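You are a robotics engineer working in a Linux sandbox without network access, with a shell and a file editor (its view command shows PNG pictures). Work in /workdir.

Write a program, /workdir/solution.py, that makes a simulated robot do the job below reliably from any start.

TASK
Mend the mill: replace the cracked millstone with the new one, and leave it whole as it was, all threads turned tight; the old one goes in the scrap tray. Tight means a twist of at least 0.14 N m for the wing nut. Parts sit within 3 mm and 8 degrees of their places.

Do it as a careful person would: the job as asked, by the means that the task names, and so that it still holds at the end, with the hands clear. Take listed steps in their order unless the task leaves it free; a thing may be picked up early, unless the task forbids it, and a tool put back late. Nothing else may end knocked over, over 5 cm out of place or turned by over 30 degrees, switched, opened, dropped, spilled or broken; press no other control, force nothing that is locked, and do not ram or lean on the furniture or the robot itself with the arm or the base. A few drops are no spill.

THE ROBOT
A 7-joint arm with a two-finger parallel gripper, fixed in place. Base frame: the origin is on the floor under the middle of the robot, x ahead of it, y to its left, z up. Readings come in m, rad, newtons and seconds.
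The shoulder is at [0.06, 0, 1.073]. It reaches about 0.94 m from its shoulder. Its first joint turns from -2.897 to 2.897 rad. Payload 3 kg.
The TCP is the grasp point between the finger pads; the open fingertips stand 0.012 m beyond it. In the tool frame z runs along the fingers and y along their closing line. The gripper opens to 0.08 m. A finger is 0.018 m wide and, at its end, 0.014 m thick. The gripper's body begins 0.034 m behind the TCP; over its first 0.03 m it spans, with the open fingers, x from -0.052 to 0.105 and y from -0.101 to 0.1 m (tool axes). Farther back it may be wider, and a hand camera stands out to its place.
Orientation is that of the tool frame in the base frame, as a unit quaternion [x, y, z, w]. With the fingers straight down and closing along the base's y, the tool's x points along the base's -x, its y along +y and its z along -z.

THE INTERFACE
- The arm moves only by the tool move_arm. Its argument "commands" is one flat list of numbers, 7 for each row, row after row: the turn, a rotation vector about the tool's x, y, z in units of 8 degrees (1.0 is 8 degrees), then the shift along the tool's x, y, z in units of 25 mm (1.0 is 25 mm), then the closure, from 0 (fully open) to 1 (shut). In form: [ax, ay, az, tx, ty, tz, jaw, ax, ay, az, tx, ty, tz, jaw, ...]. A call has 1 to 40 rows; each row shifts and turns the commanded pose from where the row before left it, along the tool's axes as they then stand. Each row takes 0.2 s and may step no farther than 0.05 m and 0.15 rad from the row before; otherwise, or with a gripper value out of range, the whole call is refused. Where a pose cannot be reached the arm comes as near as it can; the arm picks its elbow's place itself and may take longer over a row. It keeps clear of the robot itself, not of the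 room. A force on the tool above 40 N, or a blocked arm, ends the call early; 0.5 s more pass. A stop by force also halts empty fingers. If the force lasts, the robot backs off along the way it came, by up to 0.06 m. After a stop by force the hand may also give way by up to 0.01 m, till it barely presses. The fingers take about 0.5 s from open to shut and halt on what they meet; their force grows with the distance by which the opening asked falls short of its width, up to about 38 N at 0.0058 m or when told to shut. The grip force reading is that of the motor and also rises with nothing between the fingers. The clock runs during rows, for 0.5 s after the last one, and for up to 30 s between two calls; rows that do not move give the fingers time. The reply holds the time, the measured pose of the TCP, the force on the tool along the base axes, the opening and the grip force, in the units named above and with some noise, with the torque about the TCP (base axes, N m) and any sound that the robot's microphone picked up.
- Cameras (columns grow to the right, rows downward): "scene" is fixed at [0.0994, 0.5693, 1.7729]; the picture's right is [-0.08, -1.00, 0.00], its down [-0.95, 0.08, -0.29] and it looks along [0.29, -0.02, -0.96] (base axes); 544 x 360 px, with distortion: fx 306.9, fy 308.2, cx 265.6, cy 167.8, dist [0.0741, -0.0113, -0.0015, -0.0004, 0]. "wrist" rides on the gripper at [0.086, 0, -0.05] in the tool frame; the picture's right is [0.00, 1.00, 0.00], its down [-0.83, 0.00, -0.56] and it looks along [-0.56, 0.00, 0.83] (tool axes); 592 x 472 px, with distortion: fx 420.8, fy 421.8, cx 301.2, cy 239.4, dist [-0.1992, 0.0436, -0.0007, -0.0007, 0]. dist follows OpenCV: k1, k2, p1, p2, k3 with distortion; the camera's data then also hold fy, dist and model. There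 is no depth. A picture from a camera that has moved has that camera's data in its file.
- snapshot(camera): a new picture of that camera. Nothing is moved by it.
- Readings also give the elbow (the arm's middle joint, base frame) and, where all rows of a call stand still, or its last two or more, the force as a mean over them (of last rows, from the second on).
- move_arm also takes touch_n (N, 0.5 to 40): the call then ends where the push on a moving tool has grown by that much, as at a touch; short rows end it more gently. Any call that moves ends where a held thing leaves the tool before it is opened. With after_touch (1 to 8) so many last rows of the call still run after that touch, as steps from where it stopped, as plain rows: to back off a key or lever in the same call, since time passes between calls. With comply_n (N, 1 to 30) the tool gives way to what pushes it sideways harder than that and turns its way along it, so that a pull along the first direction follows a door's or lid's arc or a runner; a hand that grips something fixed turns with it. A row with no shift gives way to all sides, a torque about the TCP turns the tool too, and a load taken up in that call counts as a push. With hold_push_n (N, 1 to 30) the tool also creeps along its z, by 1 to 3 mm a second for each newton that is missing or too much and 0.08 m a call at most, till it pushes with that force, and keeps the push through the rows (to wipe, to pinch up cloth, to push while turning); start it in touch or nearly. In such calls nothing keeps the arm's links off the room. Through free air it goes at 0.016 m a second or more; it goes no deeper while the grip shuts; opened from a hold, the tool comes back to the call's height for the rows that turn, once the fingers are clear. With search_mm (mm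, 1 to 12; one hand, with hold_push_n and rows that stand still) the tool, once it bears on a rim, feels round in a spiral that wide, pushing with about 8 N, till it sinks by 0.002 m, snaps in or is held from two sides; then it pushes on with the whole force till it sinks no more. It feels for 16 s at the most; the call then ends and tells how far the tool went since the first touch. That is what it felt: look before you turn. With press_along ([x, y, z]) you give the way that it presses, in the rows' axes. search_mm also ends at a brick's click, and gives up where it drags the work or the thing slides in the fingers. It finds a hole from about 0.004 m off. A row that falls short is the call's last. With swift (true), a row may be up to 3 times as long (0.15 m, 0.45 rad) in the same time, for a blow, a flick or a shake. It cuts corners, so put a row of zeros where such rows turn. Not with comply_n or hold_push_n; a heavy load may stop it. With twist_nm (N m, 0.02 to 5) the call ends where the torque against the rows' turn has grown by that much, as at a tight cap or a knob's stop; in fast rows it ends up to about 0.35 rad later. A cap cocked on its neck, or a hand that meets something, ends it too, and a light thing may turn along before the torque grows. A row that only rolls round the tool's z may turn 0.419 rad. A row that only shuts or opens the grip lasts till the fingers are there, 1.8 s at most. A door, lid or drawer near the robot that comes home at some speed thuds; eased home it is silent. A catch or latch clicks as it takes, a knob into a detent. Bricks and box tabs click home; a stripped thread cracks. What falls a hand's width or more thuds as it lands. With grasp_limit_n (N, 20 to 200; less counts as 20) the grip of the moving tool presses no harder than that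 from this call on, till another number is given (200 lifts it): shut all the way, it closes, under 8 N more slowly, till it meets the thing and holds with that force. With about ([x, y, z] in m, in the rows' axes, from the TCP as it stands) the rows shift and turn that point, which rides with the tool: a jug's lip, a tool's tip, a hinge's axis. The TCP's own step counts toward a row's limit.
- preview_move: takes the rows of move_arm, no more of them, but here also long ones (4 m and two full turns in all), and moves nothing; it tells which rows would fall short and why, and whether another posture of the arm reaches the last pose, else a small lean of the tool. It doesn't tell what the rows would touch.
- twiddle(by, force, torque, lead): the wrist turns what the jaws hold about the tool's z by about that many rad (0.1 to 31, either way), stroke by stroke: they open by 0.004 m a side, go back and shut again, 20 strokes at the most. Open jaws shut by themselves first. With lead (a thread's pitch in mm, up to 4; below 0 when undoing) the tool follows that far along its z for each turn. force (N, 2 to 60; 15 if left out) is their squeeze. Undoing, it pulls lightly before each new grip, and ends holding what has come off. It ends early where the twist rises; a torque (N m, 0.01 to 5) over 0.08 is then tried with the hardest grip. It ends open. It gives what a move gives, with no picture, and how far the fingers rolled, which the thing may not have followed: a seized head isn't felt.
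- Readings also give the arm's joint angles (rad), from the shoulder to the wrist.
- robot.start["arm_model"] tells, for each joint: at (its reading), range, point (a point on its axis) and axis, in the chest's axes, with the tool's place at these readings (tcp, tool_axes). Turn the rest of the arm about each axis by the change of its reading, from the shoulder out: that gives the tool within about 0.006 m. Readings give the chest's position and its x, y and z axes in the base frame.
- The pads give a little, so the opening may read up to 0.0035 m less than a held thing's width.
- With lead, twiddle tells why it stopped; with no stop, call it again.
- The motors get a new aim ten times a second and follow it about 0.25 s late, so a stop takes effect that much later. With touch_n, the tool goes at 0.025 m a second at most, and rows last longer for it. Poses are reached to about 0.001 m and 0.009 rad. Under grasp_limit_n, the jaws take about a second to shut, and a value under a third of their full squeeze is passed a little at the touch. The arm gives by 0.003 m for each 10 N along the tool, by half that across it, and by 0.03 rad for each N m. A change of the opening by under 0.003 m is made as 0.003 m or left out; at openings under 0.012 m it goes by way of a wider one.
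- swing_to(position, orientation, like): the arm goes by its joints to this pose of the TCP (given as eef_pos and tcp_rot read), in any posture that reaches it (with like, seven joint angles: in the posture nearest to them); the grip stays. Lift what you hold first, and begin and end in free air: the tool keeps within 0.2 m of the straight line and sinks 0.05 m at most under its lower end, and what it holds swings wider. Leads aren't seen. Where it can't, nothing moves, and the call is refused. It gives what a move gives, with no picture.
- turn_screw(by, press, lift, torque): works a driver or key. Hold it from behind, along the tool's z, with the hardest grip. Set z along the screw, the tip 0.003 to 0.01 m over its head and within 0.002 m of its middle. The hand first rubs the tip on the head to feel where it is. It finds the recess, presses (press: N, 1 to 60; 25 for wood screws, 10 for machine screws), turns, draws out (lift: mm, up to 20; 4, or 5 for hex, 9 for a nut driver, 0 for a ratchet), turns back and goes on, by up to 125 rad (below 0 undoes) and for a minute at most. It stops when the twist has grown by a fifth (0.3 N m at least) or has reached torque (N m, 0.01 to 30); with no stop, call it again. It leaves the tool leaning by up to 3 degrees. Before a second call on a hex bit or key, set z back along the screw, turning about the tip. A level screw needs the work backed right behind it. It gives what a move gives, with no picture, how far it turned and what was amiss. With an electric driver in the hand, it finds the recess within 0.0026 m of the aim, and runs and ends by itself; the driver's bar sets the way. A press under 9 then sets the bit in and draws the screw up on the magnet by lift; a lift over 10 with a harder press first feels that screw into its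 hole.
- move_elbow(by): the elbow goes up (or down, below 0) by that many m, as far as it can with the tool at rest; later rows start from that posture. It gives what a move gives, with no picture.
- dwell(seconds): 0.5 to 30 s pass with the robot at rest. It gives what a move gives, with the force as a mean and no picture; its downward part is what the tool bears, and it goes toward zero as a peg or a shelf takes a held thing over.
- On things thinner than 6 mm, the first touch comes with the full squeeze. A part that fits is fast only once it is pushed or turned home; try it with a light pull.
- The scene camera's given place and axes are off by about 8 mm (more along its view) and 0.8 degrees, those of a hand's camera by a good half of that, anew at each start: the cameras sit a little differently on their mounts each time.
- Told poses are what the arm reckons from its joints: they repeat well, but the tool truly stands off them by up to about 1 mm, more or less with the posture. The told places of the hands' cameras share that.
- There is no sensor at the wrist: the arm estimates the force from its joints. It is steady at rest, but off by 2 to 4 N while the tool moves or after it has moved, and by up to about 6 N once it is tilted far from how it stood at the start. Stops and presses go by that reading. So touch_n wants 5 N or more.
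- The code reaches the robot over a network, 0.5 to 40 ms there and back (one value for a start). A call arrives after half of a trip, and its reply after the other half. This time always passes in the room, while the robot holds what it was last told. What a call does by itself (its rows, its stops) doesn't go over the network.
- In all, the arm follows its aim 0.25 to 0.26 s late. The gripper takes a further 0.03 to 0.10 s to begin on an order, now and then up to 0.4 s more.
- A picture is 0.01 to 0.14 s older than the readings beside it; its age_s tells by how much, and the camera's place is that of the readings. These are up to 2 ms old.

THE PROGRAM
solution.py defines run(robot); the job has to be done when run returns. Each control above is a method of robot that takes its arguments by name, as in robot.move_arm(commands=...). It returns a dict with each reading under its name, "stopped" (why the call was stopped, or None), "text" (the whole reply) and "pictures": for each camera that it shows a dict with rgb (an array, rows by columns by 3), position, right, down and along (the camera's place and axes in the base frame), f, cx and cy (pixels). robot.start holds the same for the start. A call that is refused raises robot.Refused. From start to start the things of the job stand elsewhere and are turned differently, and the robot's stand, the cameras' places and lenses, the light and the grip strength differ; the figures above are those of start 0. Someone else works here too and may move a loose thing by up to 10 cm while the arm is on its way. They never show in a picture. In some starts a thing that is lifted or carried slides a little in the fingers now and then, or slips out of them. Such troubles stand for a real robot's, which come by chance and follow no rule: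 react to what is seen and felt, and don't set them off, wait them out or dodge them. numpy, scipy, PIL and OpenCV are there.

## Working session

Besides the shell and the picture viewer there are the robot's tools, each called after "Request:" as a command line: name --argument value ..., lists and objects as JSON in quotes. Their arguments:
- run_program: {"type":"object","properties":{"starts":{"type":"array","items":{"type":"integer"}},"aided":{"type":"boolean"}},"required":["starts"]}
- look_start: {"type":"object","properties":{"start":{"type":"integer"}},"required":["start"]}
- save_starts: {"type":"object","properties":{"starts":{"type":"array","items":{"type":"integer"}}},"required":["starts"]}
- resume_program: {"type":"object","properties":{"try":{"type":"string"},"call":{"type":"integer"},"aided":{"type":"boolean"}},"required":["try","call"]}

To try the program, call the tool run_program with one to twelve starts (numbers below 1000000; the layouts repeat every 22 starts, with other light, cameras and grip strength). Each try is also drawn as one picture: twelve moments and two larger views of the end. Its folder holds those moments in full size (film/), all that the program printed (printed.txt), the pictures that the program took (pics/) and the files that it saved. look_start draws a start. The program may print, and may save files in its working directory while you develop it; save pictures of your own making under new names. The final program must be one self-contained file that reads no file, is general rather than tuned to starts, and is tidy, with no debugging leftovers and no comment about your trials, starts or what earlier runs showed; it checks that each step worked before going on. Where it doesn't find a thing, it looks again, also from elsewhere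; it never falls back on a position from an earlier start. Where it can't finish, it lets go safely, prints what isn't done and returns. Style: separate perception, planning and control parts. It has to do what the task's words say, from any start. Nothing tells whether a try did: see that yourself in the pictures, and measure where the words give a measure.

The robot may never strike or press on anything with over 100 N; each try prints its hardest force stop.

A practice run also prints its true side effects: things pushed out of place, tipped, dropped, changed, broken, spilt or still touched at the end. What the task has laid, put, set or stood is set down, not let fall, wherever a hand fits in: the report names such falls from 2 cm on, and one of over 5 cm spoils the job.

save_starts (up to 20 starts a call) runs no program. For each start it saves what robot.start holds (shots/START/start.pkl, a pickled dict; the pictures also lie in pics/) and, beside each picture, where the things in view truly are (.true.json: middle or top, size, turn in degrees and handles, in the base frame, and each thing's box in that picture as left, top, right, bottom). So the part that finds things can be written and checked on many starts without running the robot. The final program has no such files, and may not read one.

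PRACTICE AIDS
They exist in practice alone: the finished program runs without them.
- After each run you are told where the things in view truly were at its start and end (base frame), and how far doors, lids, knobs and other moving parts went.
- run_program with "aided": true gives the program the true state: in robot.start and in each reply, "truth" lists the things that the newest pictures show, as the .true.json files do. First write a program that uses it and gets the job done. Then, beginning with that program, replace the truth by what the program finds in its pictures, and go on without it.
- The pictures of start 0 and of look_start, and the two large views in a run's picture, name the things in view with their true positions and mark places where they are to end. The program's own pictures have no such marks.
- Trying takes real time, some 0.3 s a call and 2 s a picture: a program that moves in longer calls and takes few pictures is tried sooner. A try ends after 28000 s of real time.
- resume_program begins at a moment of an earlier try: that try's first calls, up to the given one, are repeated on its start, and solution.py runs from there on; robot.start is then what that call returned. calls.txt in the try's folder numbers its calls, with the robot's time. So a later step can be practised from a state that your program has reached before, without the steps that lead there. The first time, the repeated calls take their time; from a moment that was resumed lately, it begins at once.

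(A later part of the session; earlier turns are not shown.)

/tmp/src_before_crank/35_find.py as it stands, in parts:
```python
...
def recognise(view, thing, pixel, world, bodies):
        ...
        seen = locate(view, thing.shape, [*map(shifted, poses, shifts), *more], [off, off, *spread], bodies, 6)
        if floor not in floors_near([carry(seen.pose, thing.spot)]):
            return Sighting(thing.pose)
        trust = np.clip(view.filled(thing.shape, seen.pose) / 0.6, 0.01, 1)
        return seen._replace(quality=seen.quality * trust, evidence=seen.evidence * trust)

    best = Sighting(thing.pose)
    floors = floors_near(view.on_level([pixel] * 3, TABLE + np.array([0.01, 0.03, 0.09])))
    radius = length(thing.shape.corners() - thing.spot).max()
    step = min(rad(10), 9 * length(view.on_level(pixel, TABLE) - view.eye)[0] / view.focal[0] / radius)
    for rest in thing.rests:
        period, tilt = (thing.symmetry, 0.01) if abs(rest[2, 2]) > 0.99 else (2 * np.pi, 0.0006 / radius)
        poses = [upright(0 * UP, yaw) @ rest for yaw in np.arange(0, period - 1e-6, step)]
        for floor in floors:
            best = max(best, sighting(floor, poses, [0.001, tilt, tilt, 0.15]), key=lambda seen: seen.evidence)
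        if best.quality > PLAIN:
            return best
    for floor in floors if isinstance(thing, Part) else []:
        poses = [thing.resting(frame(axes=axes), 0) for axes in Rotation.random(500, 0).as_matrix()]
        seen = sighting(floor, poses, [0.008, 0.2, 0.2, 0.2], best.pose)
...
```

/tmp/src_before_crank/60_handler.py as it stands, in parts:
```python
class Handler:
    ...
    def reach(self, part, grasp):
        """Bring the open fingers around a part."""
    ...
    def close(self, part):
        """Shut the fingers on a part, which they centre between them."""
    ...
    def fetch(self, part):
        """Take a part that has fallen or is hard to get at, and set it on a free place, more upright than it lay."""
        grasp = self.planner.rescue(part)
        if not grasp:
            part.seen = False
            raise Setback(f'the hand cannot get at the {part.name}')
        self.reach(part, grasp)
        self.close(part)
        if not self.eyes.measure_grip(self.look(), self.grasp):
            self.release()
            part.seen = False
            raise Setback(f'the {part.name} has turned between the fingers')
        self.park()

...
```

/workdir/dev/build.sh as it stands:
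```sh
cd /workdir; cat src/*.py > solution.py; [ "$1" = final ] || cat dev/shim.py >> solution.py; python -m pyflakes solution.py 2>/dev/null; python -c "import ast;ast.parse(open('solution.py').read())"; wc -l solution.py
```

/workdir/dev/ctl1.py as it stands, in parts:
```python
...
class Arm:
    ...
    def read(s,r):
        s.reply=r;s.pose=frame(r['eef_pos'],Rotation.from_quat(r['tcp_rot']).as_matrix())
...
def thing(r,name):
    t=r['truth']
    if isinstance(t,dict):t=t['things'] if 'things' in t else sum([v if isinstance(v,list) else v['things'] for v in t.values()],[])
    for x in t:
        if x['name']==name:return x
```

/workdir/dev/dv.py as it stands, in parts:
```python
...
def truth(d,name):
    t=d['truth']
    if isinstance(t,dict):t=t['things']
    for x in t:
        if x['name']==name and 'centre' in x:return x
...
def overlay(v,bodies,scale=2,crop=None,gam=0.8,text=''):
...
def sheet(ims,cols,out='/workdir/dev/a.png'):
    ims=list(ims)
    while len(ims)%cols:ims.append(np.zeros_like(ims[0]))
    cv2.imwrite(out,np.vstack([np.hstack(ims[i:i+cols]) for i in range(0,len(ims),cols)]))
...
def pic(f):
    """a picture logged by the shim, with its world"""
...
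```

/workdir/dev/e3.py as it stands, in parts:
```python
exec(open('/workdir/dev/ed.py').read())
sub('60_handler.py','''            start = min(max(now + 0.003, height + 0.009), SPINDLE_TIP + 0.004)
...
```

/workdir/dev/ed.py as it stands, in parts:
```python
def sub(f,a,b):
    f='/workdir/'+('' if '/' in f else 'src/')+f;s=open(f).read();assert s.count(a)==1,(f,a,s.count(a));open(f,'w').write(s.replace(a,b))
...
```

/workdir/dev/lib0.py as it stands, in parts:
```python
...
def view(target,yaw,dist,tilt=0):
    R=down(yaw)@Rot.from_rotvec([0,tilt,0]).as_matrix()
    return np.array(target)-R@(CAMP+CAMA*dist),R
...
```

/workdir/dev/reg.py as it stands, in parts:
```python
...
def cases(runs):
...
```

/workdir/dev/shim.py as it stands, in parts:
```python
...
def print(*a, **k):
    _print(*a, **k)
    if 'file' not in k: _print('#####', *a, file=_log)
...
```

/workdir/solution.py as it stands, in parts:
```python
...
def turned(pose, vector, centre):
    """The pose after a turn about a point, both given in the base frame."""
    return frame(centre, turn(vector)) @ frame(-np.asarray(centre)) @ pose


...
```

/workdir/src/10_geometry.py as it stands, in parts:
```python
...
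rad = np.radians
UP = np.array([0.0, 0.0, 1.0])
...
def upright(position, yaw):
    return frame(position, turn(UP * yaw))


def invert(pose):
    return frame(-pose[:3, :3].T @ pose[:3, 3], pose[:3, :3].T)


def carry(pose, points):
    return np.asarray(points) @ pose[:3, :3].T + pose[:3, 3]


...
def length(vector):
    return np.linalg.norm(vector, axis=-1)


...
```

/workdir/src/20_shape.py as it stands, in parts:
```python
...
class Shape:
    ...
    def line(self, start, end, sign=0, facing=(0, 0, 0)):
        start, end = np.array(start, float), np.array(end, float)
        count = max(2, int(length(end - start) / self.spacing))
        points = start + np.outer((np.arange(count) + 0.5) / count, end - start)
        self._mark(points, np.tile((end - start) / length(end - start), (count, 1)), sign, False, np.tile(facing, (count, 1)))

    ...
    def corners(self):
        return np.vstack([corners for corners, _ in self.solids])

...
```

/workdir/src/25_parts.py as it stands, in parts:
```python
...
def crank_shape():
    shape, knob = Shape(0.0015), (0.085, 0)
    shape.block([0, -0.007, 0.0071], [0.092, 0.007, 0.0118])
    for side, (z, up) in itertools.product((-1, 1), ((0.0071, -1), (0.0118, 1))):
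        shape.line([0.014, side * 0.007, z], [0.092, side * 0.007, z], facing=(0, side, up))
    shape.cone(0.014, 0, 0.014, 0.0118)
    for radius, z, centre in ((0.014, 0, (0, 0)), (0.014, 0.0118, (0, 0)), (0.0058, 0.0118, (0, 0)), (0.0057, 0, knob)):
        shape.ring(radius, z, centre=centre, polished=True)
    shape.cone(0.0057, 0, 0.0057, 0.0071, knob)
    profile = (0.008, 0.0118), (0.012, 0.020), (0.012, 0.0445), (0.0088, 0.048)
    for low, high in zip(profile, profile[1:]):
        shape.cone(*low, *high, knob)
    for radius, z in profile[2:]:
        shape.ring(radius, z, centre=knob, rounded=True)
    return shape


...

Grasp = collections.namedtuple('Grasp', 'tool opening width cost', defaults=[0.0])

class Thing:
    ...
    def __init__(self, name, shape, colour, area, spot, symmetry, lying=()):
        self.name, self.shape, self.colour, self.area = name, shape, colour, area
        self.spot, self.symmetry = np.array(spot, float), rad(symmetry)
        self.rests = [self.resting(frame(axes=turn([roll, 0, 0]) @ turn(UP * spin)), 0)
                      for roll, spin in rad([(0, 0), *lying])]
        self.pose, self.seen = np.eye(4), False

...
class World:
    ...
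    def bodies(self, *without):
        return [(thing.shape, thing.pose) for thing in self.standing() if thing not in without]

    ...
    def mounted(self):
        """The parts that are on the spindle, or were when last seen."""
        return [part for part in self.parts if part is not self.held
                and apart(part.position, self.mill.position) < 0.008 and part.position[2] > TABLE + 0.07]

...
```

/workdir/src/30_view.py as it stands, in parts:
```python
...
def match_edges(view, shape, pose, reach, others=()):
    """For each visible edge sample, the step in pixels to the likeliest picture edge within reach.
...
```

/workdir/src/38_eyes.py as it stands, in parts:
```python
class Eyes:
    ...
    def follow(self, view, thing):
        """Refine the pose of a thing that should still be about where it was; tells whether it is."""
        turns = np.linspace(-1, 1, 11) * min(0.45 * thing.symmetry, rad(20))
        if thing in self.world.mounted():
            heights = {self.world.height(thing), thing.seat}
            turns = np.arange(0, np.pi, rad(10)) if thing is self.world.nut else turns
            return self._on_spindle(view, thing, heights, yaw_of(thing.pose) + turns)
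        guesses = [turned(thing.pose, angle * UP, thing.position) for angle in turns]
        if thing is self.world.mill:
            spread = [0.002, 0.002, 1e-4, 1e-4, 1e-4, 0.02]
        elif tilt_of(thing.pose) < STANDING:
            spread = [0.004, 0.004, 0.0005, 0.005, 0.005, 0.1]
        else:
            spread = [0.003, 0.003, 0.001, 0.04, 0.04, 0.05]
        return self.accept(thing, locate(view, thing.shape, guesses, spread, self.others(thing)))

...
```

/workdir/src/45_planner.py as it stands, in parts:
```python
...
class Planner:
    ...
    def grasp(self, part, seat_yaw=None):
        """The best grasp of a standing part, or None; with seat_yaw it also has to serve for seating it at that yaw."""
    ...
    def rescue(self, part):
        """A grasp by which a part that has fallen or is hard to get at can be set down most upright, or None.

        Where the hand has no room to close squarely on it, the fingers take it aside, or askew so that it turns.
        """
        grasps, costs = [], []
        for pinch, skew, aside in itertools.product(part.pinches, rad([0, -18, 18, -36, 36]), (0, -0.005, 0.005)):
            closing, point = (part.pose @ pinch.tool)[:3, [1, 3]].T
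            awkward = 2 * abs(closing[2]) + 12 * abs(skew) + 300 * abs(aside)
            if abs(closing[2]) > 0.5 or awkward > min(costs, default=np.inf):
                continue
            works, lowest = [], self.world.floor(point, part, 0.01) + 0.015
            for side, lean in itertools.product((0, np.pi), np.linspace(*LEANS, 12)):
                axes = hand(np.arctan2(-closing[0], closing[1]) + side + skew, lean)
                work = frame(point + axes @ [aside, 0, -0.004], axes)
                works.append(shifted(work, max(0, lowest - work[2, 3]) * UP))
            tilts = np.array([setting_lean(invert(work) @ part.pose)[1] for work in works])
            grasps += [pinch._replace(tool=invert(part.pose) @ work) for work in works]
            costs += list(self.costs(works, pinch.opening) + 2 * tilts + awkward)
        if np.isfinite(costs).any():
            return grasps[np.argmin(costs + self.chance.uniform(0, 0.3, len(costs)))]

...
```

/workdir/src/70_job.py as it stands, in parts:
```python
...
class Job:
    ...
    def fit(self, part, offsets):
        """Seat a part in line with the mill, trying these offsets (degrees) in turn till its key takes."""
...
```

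View /workdir/dev/a.png

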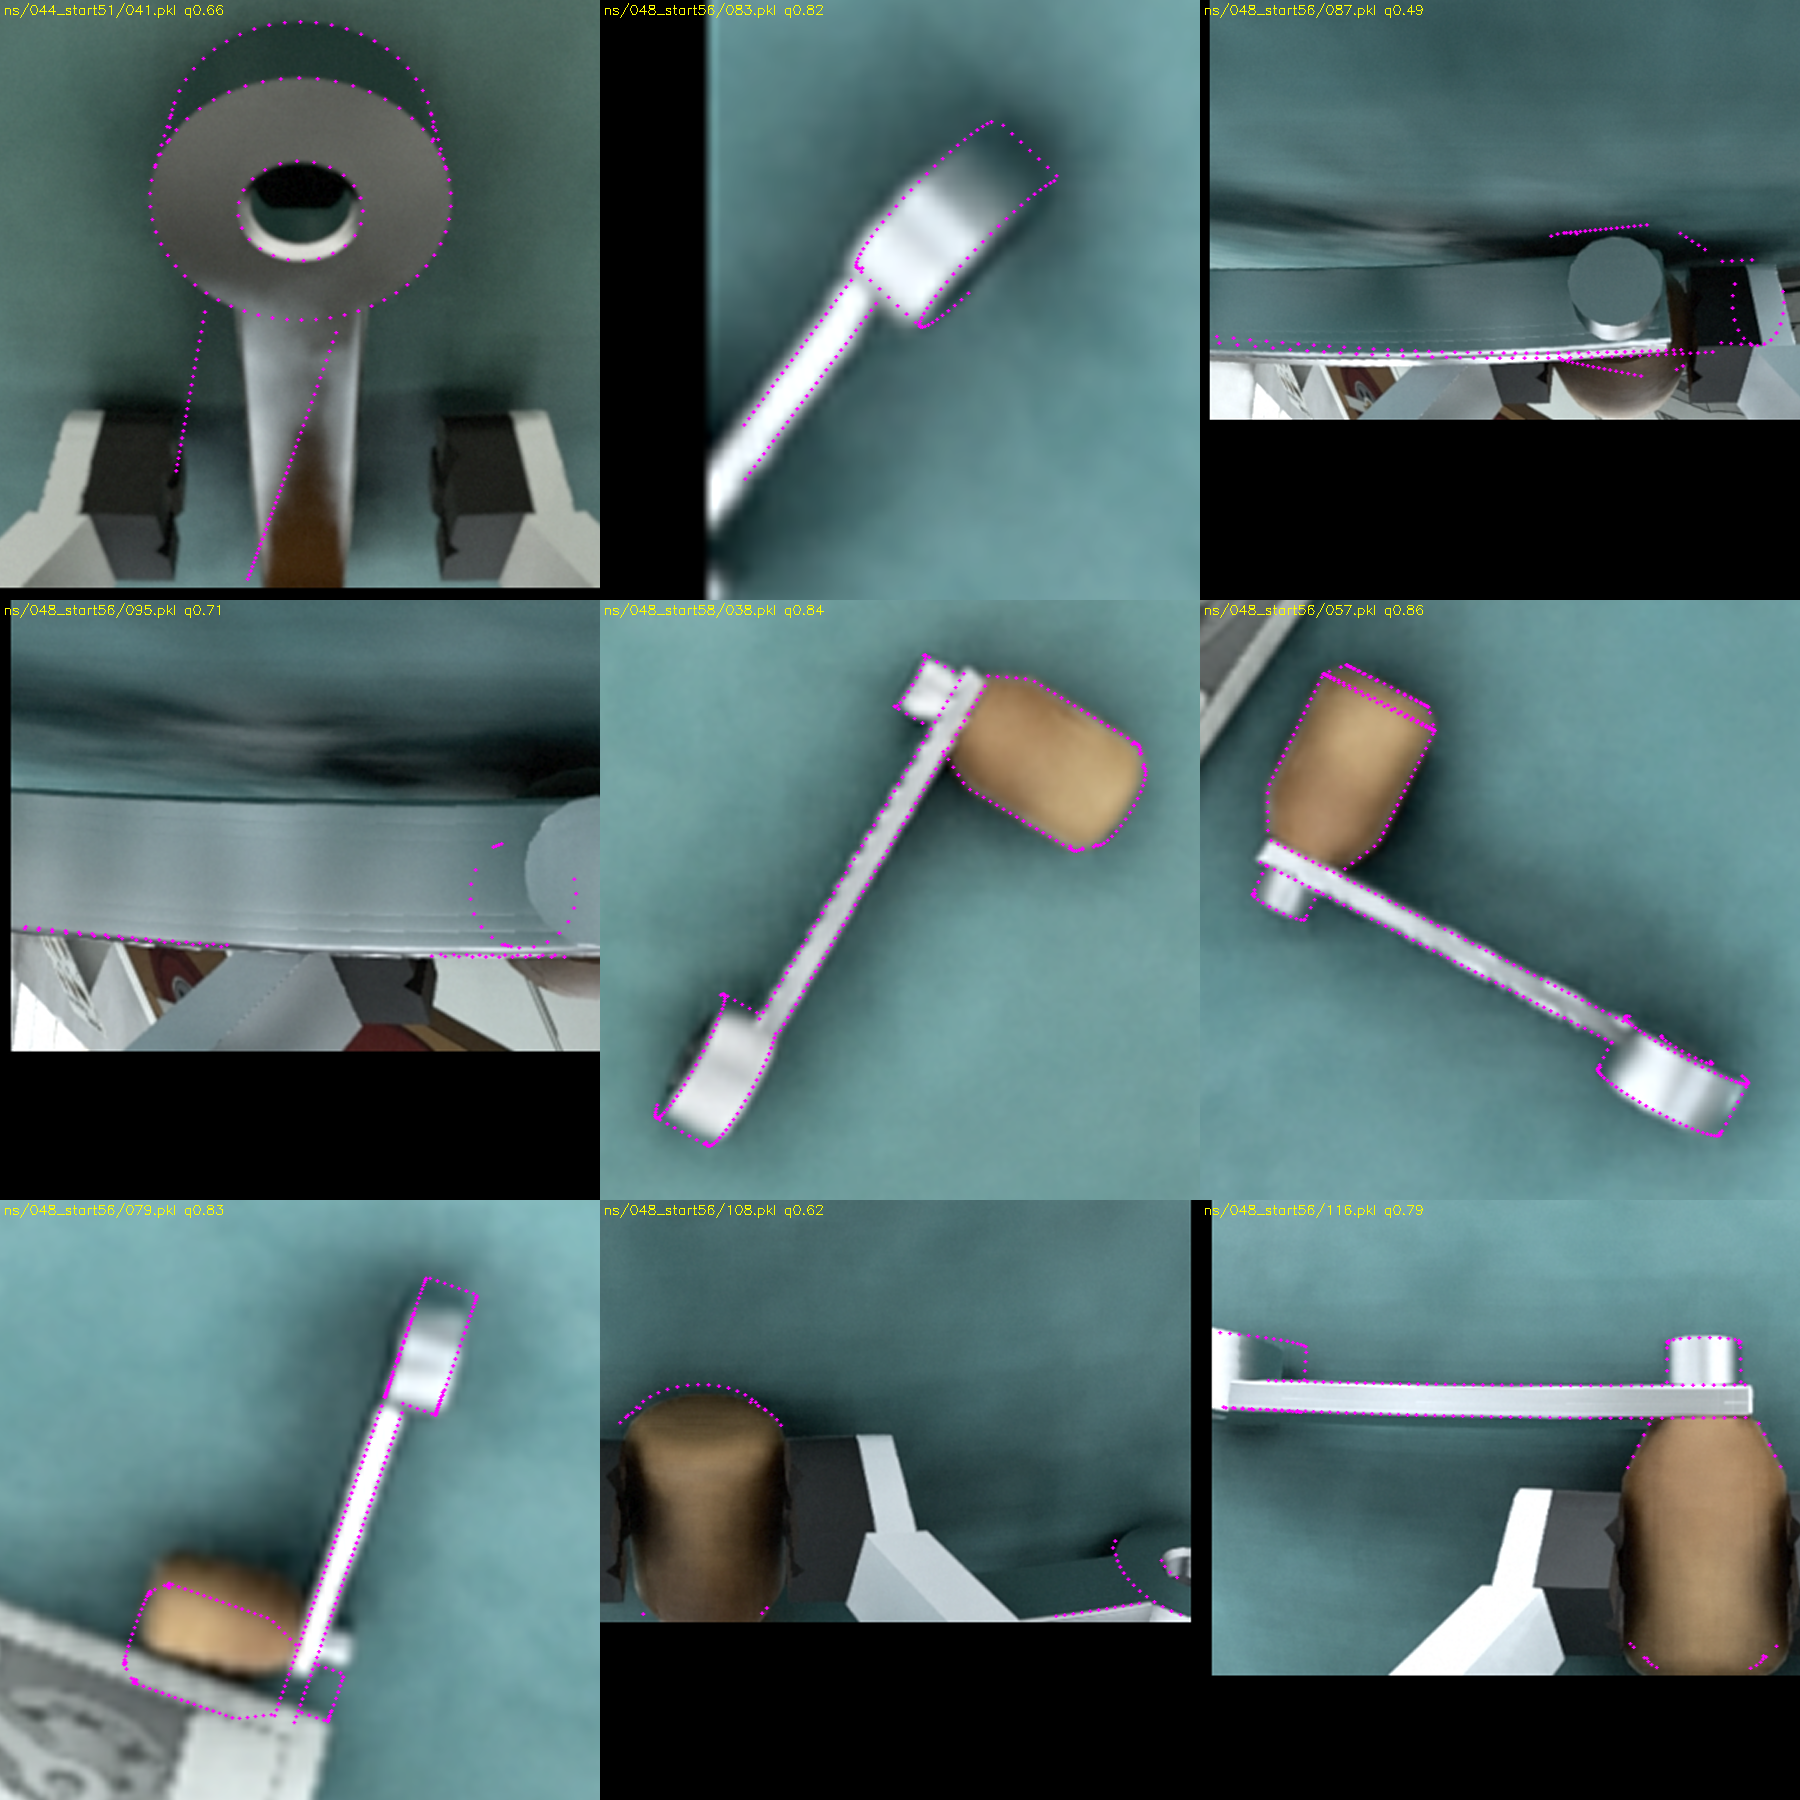

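```bash
cd /workdir; export OMP_NUM_THREADS=1; cat > dev/c63.py <<'EOF'
exec(open('/workdir/dev/reg.py').read().split("if __name__")[0])
cs=[c for c in cases(sorted(glob.glob('runs/044*'))+sorted(glob.glob('runs/048*'))) if c[2]=='crank']
ims=[];obs=[]
for r,n,name,q in cs:
    v=pic(f'{r}/{n}.pkl');w=v.world;c=w.crank;t=truth(v.d,'mill crank')
    if not t or t.get('tilt',0)>3 or not c.seen or w.held or length(v.eye-c.position)>0.1:continue
    T=upright(0*UP,rad(t['yaw']));T[:3,3]=t['centre']-T[:3,:3]@[.0415,0,.024]
    s=fit(v,c.shape,T,[.002,.002,.001,.01,.01,.02],w.bodies(c),reaches=(12,8,5,4,3,2,2))
    pts,off,slo,st=match_edges(v,c.shape,s.pose,5,w.bodies(c));loc=carry(invert(s.pose),pts);arm=(loc[:,0]>0.015)&(loc[:,0]<0.07)
    print(r,n,'q%.2f'%s.quality,'arm offs',[np.round(np.median(off[arm&(loc[:,1]*k>0)]),1) for k in (-1,1)],np.round(st[arm].mean(),2),arm.sum(),len(pts))
    if len(ims)<6 :ims.append(overlay(v,[(c.shape,s.pose)],crop=660,text='q%.2f'%s.quality))
sheet(ims,3)
EOF
python dev/c63.py
```

```text
runs/044_start50 040 q0.74 arm offs [np.float64(3.1), np.float64(-0.2)] 1.0 66 192
runs/044_start51 041 q0.58 arm offs [np.float64(2.1), np.float64(-3.4)] 1.0 72 205
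runs/044_start51 049 q0.77 arm offs [np.float64(0.2), np.float64(-0.4)] 1.0 72 204
runs/044_start51 058 q0.76 arm offs [np.float64(0.2), np.float64(-0.5)] 1.0 72 203
runs/044_start52 037 q0.78 arm offs [np.float64(0.5), np.float64(-0.4)] 1.0 72 203
runs/044_start52 047 q0.80 arm offs [np.float64(1.2), np.float64(-0.1)] 1.0 69 141
runs/044_start52 048 q0.71 arm offs [np.float64(1.2), np.float64(0.1)] 1.0 68 145
runs/044_start53 038 q0.66 arm offs [np.float64(0.7), np.float64(-2.1)] 1.0 54 180
runs/044_start53 086 q0.81 arm offs [np.float64(0.2), np.float64(-0.2)] 1.0 64 126
runs/044_start53 087 q0.85 arm offs [np.float64(0.2), np.float64(-0.2)] 1.0 64 130
runs/044_start54 049 q0.67 arm offs [np.float64(1.8), np.float64(-0.2)] 1.0 72 209
runs/044_start59 040 q0.72 arm offs [np.float64(0.5), np.float64(-1.6)] 1.0 70 195
runs/048_start51 038 q0.65 arm offs [np.float64(0.4), np.float64(-4.9)] 0.98 72 202
runs/048_start53 040 q0.67 arm offs [np.float64(0.9), np.float64(-1.7)] 1.0 54 180
runs/048_start53 051 q0.82 arm offs [np.float64(0.3), np.float64(-0.1)] 1.0 67 125
runs/048_start53 052 q0.85 arm offs [np.float64(0.1), np.float64(-0.0)] 1.0 63 130
runs/048_start55 035 q0.75 arm offs [np.float64(0.9), np.float64(-1.2)] 1.0 72 210
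runs/048_start55 045 q0.82 arm offs [np.float64(0.7), np.float64(-0.1)] 1.0 69 146
runs/048_start55 046 q0.80 arm offs [np.float64(0.4), np.float64(-0.2)] 1.0 66 158
runs/048_start56 120 q0.72 arm offs [np.float64(1.0), np.float64(-0.6)] 1.0 72 211
runs/048_start56 130 q0.83 arm offs [np.float64(0.9), np.float64(-0.4)] 1.0 72 156
runs/048_start56 131 q0.87 arm offs [np.float64(0.4), np.float64(-0.6)] 1.0 72 158
runs/048_start57 036 q0.74 arm offs [np.float64(0.9), np.float64(-3.0)] 1.0 58 185
runs/048_start58 037 q0.76 arm offs [np.float64(0.7), np.float64(-0.6)] 1.0 72 217
runs/048_start58 046 q0.74 arm offs [np.float64(0.6), np.float64(-0.6)] 1.0 72 216
```

View /workdir/dev/a.png

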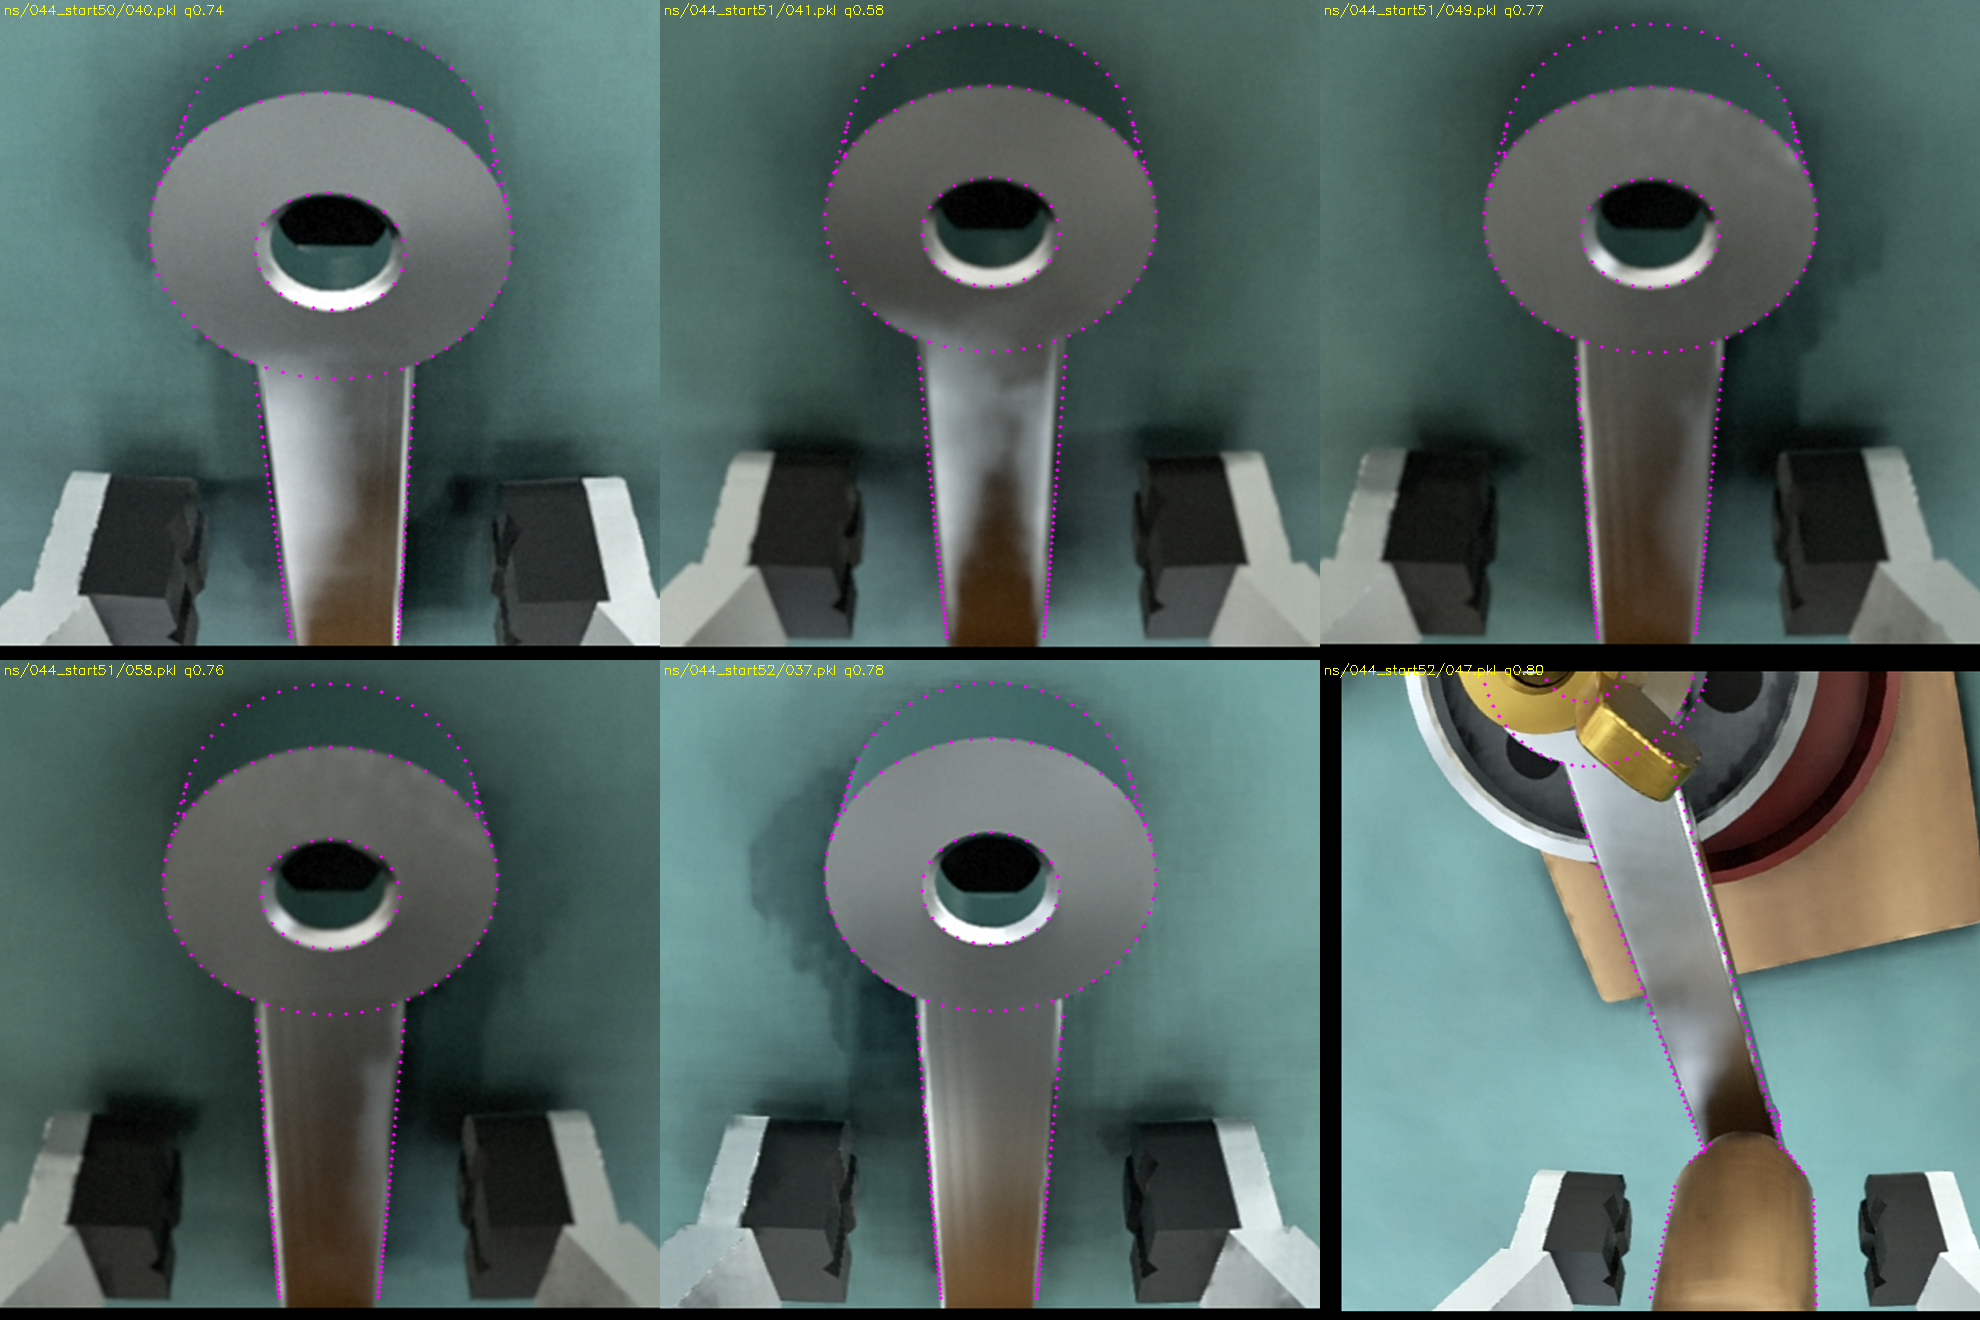

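```bash
cd /workdir; export OMP_NUM_THREADS=1; cat > /tmp/e.py <<'EOF'
exec(open('/workdir/dev/ed.py').read())
f='src/25_parts.py'
sub(f,'''shape.line([0.014, side * 0.007, z], [0.092, side * 0.007, z], facing=(0, side, up))''','''shape.line([0.014, side * 0.0068, z], [0.092, side * 0.0068, z], facing=(0, side, up))''')
sub(f,'''        self.rests = [''','''        self.radius = length(shape.corners() - self.spot).max()
        self.rests = [''')
f='src/35_find.py'
sub(f,'''    radius = length(thing.shape.corners() - thing.spot).max()
''','')
sub(f,'/ view.focal[0] / radius)','/ view.focal[0] / thing.radius)')
sub(f,'0.0006 / radius','0.0006 / thing.radius')
f='src/38_eyes.py'
sub(f,'''        turns = np.linspace(-1, 1, 11) * min(0.45 * thing.symmetry, rad(20))
        if thing in self.world.mounted():
''','''        mounted = thing in self.world.mounted()
        turns = np.linspace(-1, 1, 11) * min(0.45 * thing.symmetry, rad(20) if mounted else 0.011 / thing.radius)
        if mounted:
''')
EOF
python /tmp/e.py; python dev/c63.py | cut -c1-40 | tr '\n' ' '; time python dev/reg.py crank runs/044* runs/048_start5[13578]
```

```text
runs/044_start50 040 q0.87 arm offs [np. runs/044_start51 041 q0.65 arm offs [np. runs/044_start51 049 q0.81 arm offs [np. runs/044_start51 058 q0.76 arm offs [np. runs/044_start52 037 q0.81 arm offs [np. runs/044_start52 047 q0.79 arm offs [np. runs/044_start52 048 q0.79 arm offs [np. runs/044_start53 038 q0.78 arm offs [np. runs/044_start53 086 q0.77 arm offs [np. runs/044_start53 087 q0.77 arm offs [np. runs/044_start54 049 q0.77 arm offs [np. runs/044_start59 040 q0.85 arm offs [np. runs/048_start51 038 q0.69 arm offs [np. runs/048_start53 040 q0.75 arm offs [np. runs/048_start53 051 q0.85 arm offs [np. runs/048_start53 052 q0.80 arm offs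 [np. runs/048_start55 035 q0.86 arm offs [np. runs/048_start55 045 q0.86 arm offs [np. runs/048_start55 046 q0.83 arm offs [np. runs/048_start56 120 q0.81 arm offs [np. runs/048_start56 130 q0.74 arm offs [np. runs/048_start56 131 q0.81 arm offs [np. runs/048_start57 036 q0.73 arm offs [np. runs/048_start58 037 q0.80 arm offs [np. runs/048_start58 046 q0.80 arm offs [np. 44_start54 045 crank follow q0.21 (was 0.21) [-26.1  18.2   0.2] yaw -0.3 tilt 0.2 
('crank', 'follow') 43 q min 0.65 med 0.83; err med 1.2 max 3.2; t 0.5
('crank', 'grip') 48 q min 0.67 med 0.88; err med 1.2 max 3.2; t 0.6
('crank', 'on') 66 q min 0.72 med 0.87; err med 1.3 max 2.4; t 0.9
('crank', 'search') 6 q min 0.81 med 0.86; err med 1.2 max 3.1; t 4.1
real	1m15.575s
user	2m23.187s
sys	0m5.195s
```

```bash
cd /workdir; export OMP_NUM_THREADS=1; cat dev/resume.py dev/sec.sh; grep -n "=====\|pic 03[2-5]" runs/048_start56/log.txt | head -30; grep -B6 "pic 035" runs/048_start56/log.txt | cut -c1-200; ls runs/048_start56 | grep -v pkl
```

```text
# usage: resume.py run_folder pic step [lost names...]  -> appends the state to solution.py
exec(open('/workdir/dev/dv.py').read())
import base64,zlib
r='/workdir/runs/'+sys.argv[1];v=pic(r+'/%03d.pkl'%int(sys.argv[2]));d=v.d
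vs=[pic(r+'/%03d.pkl'%i) for i in range(3)]
for x in vs:x.mount=v.mount
w=pic(r+'/008.pkl').world;w.tray.seen=w.new.seen=w.leaflet.seen=False
st=dict(told=d['told'],corr=d['corr'],chroma=d['chroma'],world=d['world'],room=Ground(vs,w.bodies()).room,grip=d['grip'],step=int(sys.argv[3]),lost=sys.argv[4:])
open('/workdir/solution.py','a').write('\nRESUME = %r\n'%base64.b64encode(zlib.compress(pickle.dumps(st))))
# usage: sec.sh run "step" nlines [grep]
awk "/===== $2/{p=1} p" runs/$1/log.txt | head -${3:-40} | sed 's/; the commanded pose.*//; s/{.touch_n.: 10}/T/; s/q3 [-0-9.]* q7 [-0-9.]*//; s/stopped in/ST/; s/: the force on the tool ch.*//; s/^ *SEE/  SEE/' | cut -c1-175 | grep -E "${4:-.}"
1:===== find the mill, the new stone and the tray
27:===== take off the wing nut
171:===== clear the mill
172:===== take off the crank
201:===== clear the mill
202:===== take off the runner
229:===== clear the mill
230:===== put the cracked stone in the scrap tray
257:===== clear the mill
258:===== fit the new stone
287:===== fit the runner
310:c269 pic 032
314:c272 pic 033
316:===== fit the crank
322:c278 pic 034
329:c283 pic 035
899:===== screw on the wing nut
1140:===== turn the crank to where it stood
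1162:===== turn the wing nut tight
1238:===== draw the hand back
      SEE crank q0.10 [697.8 185.9 740.2] yaw[0.3] tilt[0.1] ERR [10.3 -27.9 11.2] yaw [-4.7] truetilt 91  REJECTED
##### fit the crank: the crank is not where it was
c279 t427.2 move_8 p[728.4 167.6 990.2] g36.4 F[-1, 2, 0] Mz-0.13 q3 0.00 q7 0.61  
c280 t429.0 swing p[715.7 170.7 1007.0] g36.4 F[0, 1, 0] Mz-0.11 [0.26, 0.43, 0.02, 1.66, -0.14, 1.02, -0.2]  
c281 t430.8 swing p[700.8 177.2 1024.1] g36.4 F[1, 0, 0] Mz-0.11 [0.29, 0.34, 0.03, 1.76, -0.28, 0.96, -1.0]  
c282 t432.6 swing p[685.1 184.8 1039.9] g36.4 F[0, 0, -1] Mz-0.09 [0.3, 0.26, 0.06, 1.86, -0.42, 0.9, -1.81]  
c283 pic 035
calls.txt
film
film.png
log.txt
pics
printed.txt
solution.py
```

```bash
cd /workdir; export OMP_NUM_THREADS=1; bash dev/build.sh; python dev/resume.py 048_start56 34 7 crank; sed -n 276,280p runs/048_start56/calls.txt | cut -c1-150
```

```text
1845 solution.py
276 423.4 s move_arm
277 424.4 s move_arm
278 424.4 s snapshot
279 427.2 s move_arm
280 429.0 s swing_to
```

Request:
resume_program --try "048_start56" --call 278 --aided true

```text
start 56: the program ran to its end; ended at 1065 s after 472 calls; force stops 0; side effects: none; picture: runs/049_start56/film.png
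truly, at the start (base frame, m): seed mill foot middle [0.624, -0.008, 0.815], turned -73.0 degrees; new millstone middle [0.58, 0.202, 0.75], turned 64.0 degrees; runner stone middle [0.624, -0.008, 0.856], turned -73.0 degrees; mill crank middle [0.637, -0.048, 0.887], turned -73.0 degrees; wing nut middle [0.624, -0.008, 0.888], turned -73.0 degrees; cracked millstone middle [0.624, -0.008, 0.832], turned -73.0 degrees; scrap tray top [0.67, -0.24, 0.744], turned -90.0 degrees
truly, at the end (base frame, m): seed mill foot middle [0.624, -0.007, 0.815], turned -73.0 degrees; new millstone middle [0.625, -0.007, 0.832], turned -13.0 degrees; runner stone middle [0.624, -0.007, 0.856], turned -73.0 degrees; mill crank middle [0.635, -0.047, 0.887], turned -75.0 degrees; wing nut middle [0.624, -0.007, 0.888], turned 135.0 degrees; cracked millstone middle [0.669, -0.241, 0.754], turned -129.0 degrees; scrap tray top [0.67, -0.24, 0.744], turned -90.0 degrees
fit the crank: something keeps the fingers off the crank
The mill is mended.
```

```bash
cd /workdir; ls runs | tail -3; bash dev/sec.sh 049_start56 "fit the crank" 170 "SEE|####|ST|=====" | head -60
```

```text
048_start57
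048_start58
049_start56
===== fit the crank
  SEE crank q0.80 [685.1 234.7 753.0] yaw[4.2] tilt[90.3] ERR [-0.8 -0.2 0.8] yaw [-0.8] truetilt 91  
  SEE crank q0.84 [685.2 235.6 751.3] yaw[4.2] tilt[90.4] ERR [-0.6 0.7 -1.4] yaw [-0.8] truetilt 91  
  SEE crank q0.82 [685.5 235.1 753.8] yaw[4.8] tilt[89.8] ERR [-0.2 0.6 -0.2] yaw [-0.2] truetilt 91  
c19 t479.9 move_20T p[770.3 215.4 760.4] g41.8 F[3, 0, 1] Mz-0.25  ST row 20
  SEE crank q0.80 [683.8 235.1 752.9] yaw[5.2] tilt[90.3] ERR [-1.7 1.0 -1.0] yaw [0.2] truetilt 91  
##### fit the crank: something keeps the fingers off the crank
  SEE crank q0.80 [682.7 233.6 753.1] yaw[4.4] tilt[90.3] ERR [-1.1 -0.1 0.9] yaw [0.4] truetilt 91  
  SEE crank q0.83 [683.9 234.2 751.1] yaw[4.2] tilt[90.4] ERR [0.0 0.2 -1.7] yaw [0.2] truetilt 91  
  SEE crank q0.85 [683.3 233.5 753.9] yaw[4.8] tilt[90.0] ERR [-0.3 0.0 -0.1] yaw [0.8] truetilt 91  
  SEE crank q0.72 [682.1 233.4 752.9] yaw[5.3] tilt[90.2] ERR [-1.3 0.3 -0.9] yaw [1.3] truetilt 91  
  SEE crank q0.65 [685.0 247.4 751.7] yaw[-7.0] tilt[90.0] ERR [-7.7 30.6 -3.6] yaw [-50.0] truetilt 90 slip [8.7 11.8 -3.1] [6.6 -0.5 10.9] 
  SEE crank q0.65 [487.2 195.8 832.1] yaw[-140.3] tilt[86.9] ERR [19.0 -13.2 -3.0] yaw [-40.3] truetilt 89 slip [1.0 -1.6 2.1] [3.6 -2.9 1.8] 
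  SEE crank q0.90 [449.4 239.7 753.0] yaw[-98.3] tilt[90.1] ERR [0.6 0.2 0.8] yaw [0.7] truetilt 91  
  SEE crank q0.76 [449.8 239.2 752.3] yaw[-99.5] tilt[90.4] ERR [0.2 0.2 -0.4] yaw [-0.5] truetilt 91  
  SEE crank q0.87 [449.6 239.0 753.4] yaw[-99.1] tilt[91.6] ERR [0.4 -0.1 -1.5] yaw [-0.1] truetilt 91  
  SEE crank q0.77 [449.0 239.4 754.3] yaw[-98.8] tilt[94.2] ERR [0.1 0.0 -1.3] yaw [0.2] truetilt 91  
  SEE crank q0.70 [448.3 240.4 755.9] yaw[-98.1] tilt[95.4] ERR [-1.2 0.8 -0.6] yaw [0.9] truetilt 91 slip [0.7 0.7 0.5] [-0.4 -0.8 -1.0] 
  SEE crank q0.75 [490.7 184.5 830.7] yaw[-133.5] tilt[88.2] ERR [0.7 -2.1 1.1] yaw [-3.5] truetilt 85 slip [-4.6 -2.9 -2.8] [-1.9 0.9 3.7] 
c85 t626.7 move_21T p[412.2 143.0 756.3] g23.0 F[1, 0, 1] Mz-0.03  ST row 21
  SEE crank q0.88 [488.6 191.7 753.0] yaw[-128.9] tilt[90.2] ERR [0.8 0.4 0.8] yaw [1.1] truetilt 91  
  SEE crank q0.87 [488.1 190.8 753.1] yaw[-129.7] tilt[90.9] ERR [0.1 0.2 -1.6] yaw [0.3] truetilt 91  
  SEE crank q0.90 [488.1 189.8 754.5] yaw[-130.1] tilt[93.6] ERR [0.1 -0.4 -1.6] yaw [-0.1] truetilt 91  
  SEE crank q0.74 [487.8 190.1 757.4] yaw[-129.8] tilt[93.8] ERR [-0.1 -0.3 0.3] yaw [0.2] truetilt 91  
  SEE crank q0.67 [489.9 190.7 748.1] yaw[-129.5] tilt[89.6] ERR [1.1 0.1 -8.5] yaw [0.5] truetilt 91 slip [-10.0 -0.4 9.5] [0.2 -4.1 0.1] 
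  SEE crank q0.78 [477.5 306.7 821.7] yaw[-123.5] tilt[0.4] ERR [0.6 -1.1 -0.6] yaw [-3.5] truetilt 3 slip [-2.7 -0.1 4.0] [1.0 -6.3 0.7] 
  SEE crank q0.75 [474.5 308.7 739.5] yaw[-119.7] tilt[0.3] ERR [-1.0 -0.4 -0.5] yaw [0.3] truetilt 0  
  SEE crank q0.82 [475.0 308.5 739.2] yaw[-120.2] tilt[0.2] ERR [-0.9 -0.5 -0.9] yaw [-0.2] truetilt 0  
  SEE crank q0.73 [475.0 308.7 739.2] yaw[-120.4] tilt[0.1] ERR [-1.0 -0.1 -0.8] yaw [-0.4] truetilt 0  
  SEE crank q0.88 [623.7 -7.3 914.8] yaw[-73.4] tilt[0.2] ERR [-0.5 -0.2 -1.4] yaw [-0.4] truetilt 0 slip [0.4 -0.2 0.2] [-0.2 0.1 0.2] 
  SEE mill q0.75 [624.8 -8.9 739.4] yaw[-72.1] tilt[0.0] ERR [0.8 -1.9 -0.6] yaw [0.9] truetilt 0  
  SEE runner q0.79 [624.0 -7.8 841.4] yaw[-73.1] tilt[0.1] ERR [0.0 -0.8 -0.6] yaw [-0.1] truetilt 0  
```

```bash
cd /workdir; export OMP_NUM_THREADS=1; cat > /tmp/e.py <<'EOF'
exec(open('/workdir/dev/ed.py').read())
sub('src/25_parts.py',"""'tool opening width cost', defaults=[0.0])""","""'tool opening width cost skew', defaults=[0.0, 0.0])""")
sub('src/45_planner.py',"pinch._replace(tool=invert(part.pose) @ work) for work in works]","pinch._replace(tool=invert(part.pose) @ work, skew=skew) for work in works]")
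sub('src/60_handler.py','''        self.reach(part, grasp)
        self.close(part)
        if not self.eyes.measure_grip''','''        self.reach(part, grasp)
        part.pose = turned(part.pose, grasp.skew * UP, self.arm.pose[:3, 3])    # the closing fingers square it up
        self.grasp = grasp._replace(tool=invert(part.pose) @ self.arm.pose)
        self.close(part)
        if not self.eyes.measure_grip''')
EOF
python /tmp/e.py; bash dev/build.sh final; python -m pyflakes solution.py 2>&1 | head; awk 'length>120' solution.py | wc -l; python -c "import solution"; cp solution.py dev/final_a.py
```

```text
1765 solution.py
python3.13: No module named pyflakes
9
```

Request:
run_program --starts '[100,101,102,103,104,105]'

```text
start 100: the program ran to its end; ended at 761 s after 616 calls; force stops 0; side effects: none; picture: runs/050_start100/film.png
truly, at the start (base frame, m): seed mill foot middle [0.624, -0.008, 0.815], turned -73.0 degrees; new millstone middle [0.58, 0.202, 0.75], turned 64.0 degrees; runner stone middle [0.624, -0.008, 0.856], turned -73.0 degrees; mill crank middle [0.637, -0.048, 0.887], turned -73.0 degrees; wing nut middle [0.624, -0.008, 0.888], turned -73.0 degrees; cracked millstone middle [0.624, -0.008, 0.832], turned -73.0 degrees; scrap tray top [0.67, -0.24, 0.744], turned -90.0 degrees
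truly, at the end (base frame, m): seed mill foot middle [0.625, -0.009, 0.815], turned -73.0 degrees; new millstone middle [0.625, -0.009, 0.832], turned -14.0 degrees; runner stone middle [0.625, -0.008, 0.856], turned -71.0 degrees; mill crank middle [0.636, -0.049, 0.887], turned -75.0 degrees; wing nut middle [0.625, -0.009, 0.888], turned -47.0 degrees; cracked millstone middle [0.675, -0.236, 0.754], turned 41.0 degrees; scrap tray top [0.67, -0.24, 0.744], turned -90.0 degrees
The mill is mended.

start 101: the program ran to its end; ended at 755 s after 641 calls; force stops 0; side effects: none; picture: runs/050_start101/film.png
truly, at the start (base frame, m): seed mill foot middle [0.519, 0.456, 0.815], turned -66.0 degrees; new millstone middle [0.318, 0.696, 0.75], turned -99.0 degrees; runner stone middle [0.519, 0.456, 0.856], turned -66.0 degrees; mill crank middle [0.536, 0.417, 0.887], turned -66.0 degrees; wing nut middle [0.519, 0.456, 0.888], turned -66.0 degrees; cracked millstone middle [0.519, 0.456, 0.832], turned -66.0 degrees; scrap tray top [0.749, 0.34, 0.744], turned -45.0 degrees
truly, at the end (base frame, m): seed mill foot middle [0.519, 0.456, 0.815], turned -66.0 degrees; new millstone middle [0.519, 0.457, 0.832], turned 173.0 degrees; runner stone middle [0.519, 0.457, 0.856], turned -65.0 degrees; mill crank middle [0.535, 0.418, 0.887], turned -68.0 degrees; wing nut middle [0.519, 0.456, 0.888], turned -177.0 degrees; cracked millstone middle [0.752, 0.34, 0.754], turned 90.0 degrees; scrap tray top [0.75, 0.34, 0.744], turned -45.0 degrees
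The mill is mended.

start 102: the program ran to its end; ended at 826 s after 660 calls; force stops 0; side effects: none; picture: runs/050_start102/film.png
truly, at the start (base frame, m): seed mill foot middle [0.527, 0.572, 0.815], turned -76.0 degrees; new millstone middle [0.302, 0.519, 0.75], turned 79.0 degrees; runner stone middle [0.527, 0.572, 0.856], turned -76.0 degrees; mill crank middle [0.537, 0.531, 0.887], turned -76.0 degrees; wing nut middle [0.527, 0.572, 0.888], turned -76.0 degrees; cracked millstone middle [0.527, 0.572, 0.832], turned -76.0 degrees; scrap tray top [0.679, 0.34, 0.744], turned -45.0 degrees
truly, at the end (base frame, m): seed mill foot middle [0.528, 0.572, 0.815], turned -76.0 degrees; new millstone middle [0.528, 0.573, 0.832], turned 46.0 degrees; runner stone middle [0.528, 0.573, 0.856], turned -74.0 degrees; mill crank middle [0.536, 0.532, 0.887], turned -79.0 degrees; wing nut middle [0.528, 0.572, 0.888], turned -172.0 degrees; cracked millstone middle [0.678, 0.342, 0.754], turned 53.0 degrees; scrap tray top [0.679, 0.34, 0.744], turned -45.0 degrees
fit the crank: the crank slipped out of the fingers
The mill is mended.

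start 103: the program ran to its end; ended at 838 s after 674 calls; force stops 0; side effects: none; picture: runs/050_start103/film.png
truly, at the start (base frame, m): seed mill foot middle [0.614, 0.547, 0.815], turned -31.0 degrees; new millstone middle [0.415, 0.669, 0.75], turned -178.0 degrees; runner stone middle [0.614, 0.547, 0.856], turned -31.0 degrees; mill crank middle [0.65, 0.526, 0.887], turned -31.0 degrees; wing nut middle [0.614, 0.547, 0.888], turned -31.0 degrees; cracked millstone middle [0.614, 0.547, 0.832], turned -31.0 degrees; scrap tray top [0.785, 0.375, 0.744], turned -45.0 degrees
truly, at the end (base frame, m): seed mill foot middle [0.613, 0.547, 0.815], turned -31.0 degrees; new millstone middle [0.613, 0.547, 0.832], turned -92.0 degrees; runner stone middle [0.612, 0.548, 0.856], turned 28.0 degrees; mill crank middle [0.648, 0.525, 0.887], turned -32.0 degrees; wing nut middle [0.613, 0.547, 0.888], turned 3.0 degrees; cracked millstone middle [0.783, 0.377, 0.754], turned 78.0 degrees; scrap tray top [0.785, 0.375, 0.744], turned -45.0 degrees
fit the runner: the runner slipped out of the fingers
The mill is mended.

start 104: the program ran to its end; ended at 788 s after 640 calls; force stops 0; side effects: none; picture: runs/050_start104/film.png
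truly, at the start (base frame, m): seed mill foot middle [0.551, 0.528, 0.815], turned -69.0 degrees; new millstone middle [0.304, 0.677, 0.75], turned 20.0 degrees; runner stone middle [0.551, 0.528, 0.856], turned -69.0 degrees; mill crank middle [0.566, 0.488, 0.887], turned -69.0 degrees; wing nut middle [0.551, 0.528, 0.888], turned -69.0 degrees; cracked millstone middle [0.551, 0.528, 0.832], turned -69.0 degrees; scrap tray top [0.749, 0.34, 0.744], turned -45.0 degrees
truly, at the end (base frame, m): seed mill foot middle [0.551, 0.527, 0.815], turned -69.0 degrees; new millstone middle [0.551, 0.528, 0.832], turned -10.0 degrees; runner stone middle [0.551, 0.528, 0.856], turned -69.0 degrees; mill crank middle [0.565, 0.488, 0.887], turned -71.0 degrees; wing nut middle [0.551, 0.527, 0.888], turned -176.0 degrees; cracked millstone middle [0.75, 0.341, 0.754], turned 73.0 degrees; scrap tray top [0.75, 0.34, 0.744], turned -45.0 degrees
The mill is mended.

start 105: the program ran to its end; ended at 785 s after 632 calls; force stops 0; side effects: none; picture: runs/050_start105/film.png
truly, at the start (base frame, m): seed mill foot middle [0.626, 0.089, 0.815], turned -106.0 degrees; new millstone middle [0.491, 0.271, 0.75], turned -30.0 degrees; runner stone middle [0.626, 0.089, 0.856], turned -106.0 degrees; mill crank middle [0.614, 0.049, 0.887], turned -106.0 degrees; wing nut middle [0.626, 0.089, 0.888], turned -106.0 degrees; cracked millstone middle [0.626, 0.089, 0.832], turned -106.0 degrees; scrap tray top [0.67, -0.24, 0.744], turned -90.0 degrees; scrap tray middle [0.67, -0.24, 0.752], turned -90.0 degrees
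truly, at the end (base frame, m): seed mill foot middle [0.626, 0.09, 0.815], turned -106.0 degrees; new millstone middle [0.627, 0.09, 0.832], turned -107.0 degrees; runner stone middle [0.627, 0.09, 0.856], turned -106.0 degrees; mill crank middle [0.613, 0.05, 0.887], turned -110.0 degrees; wing nut middle [0.626, 0.09, 0.888], turned 146.0 degrees; cracked millstone middle [0.667, -0.242, 0.754], turned -170.0 degrees; scrap tray top [0.67, -0.24, 0.744], turned -90.0 degrees
The mill is mended.
```

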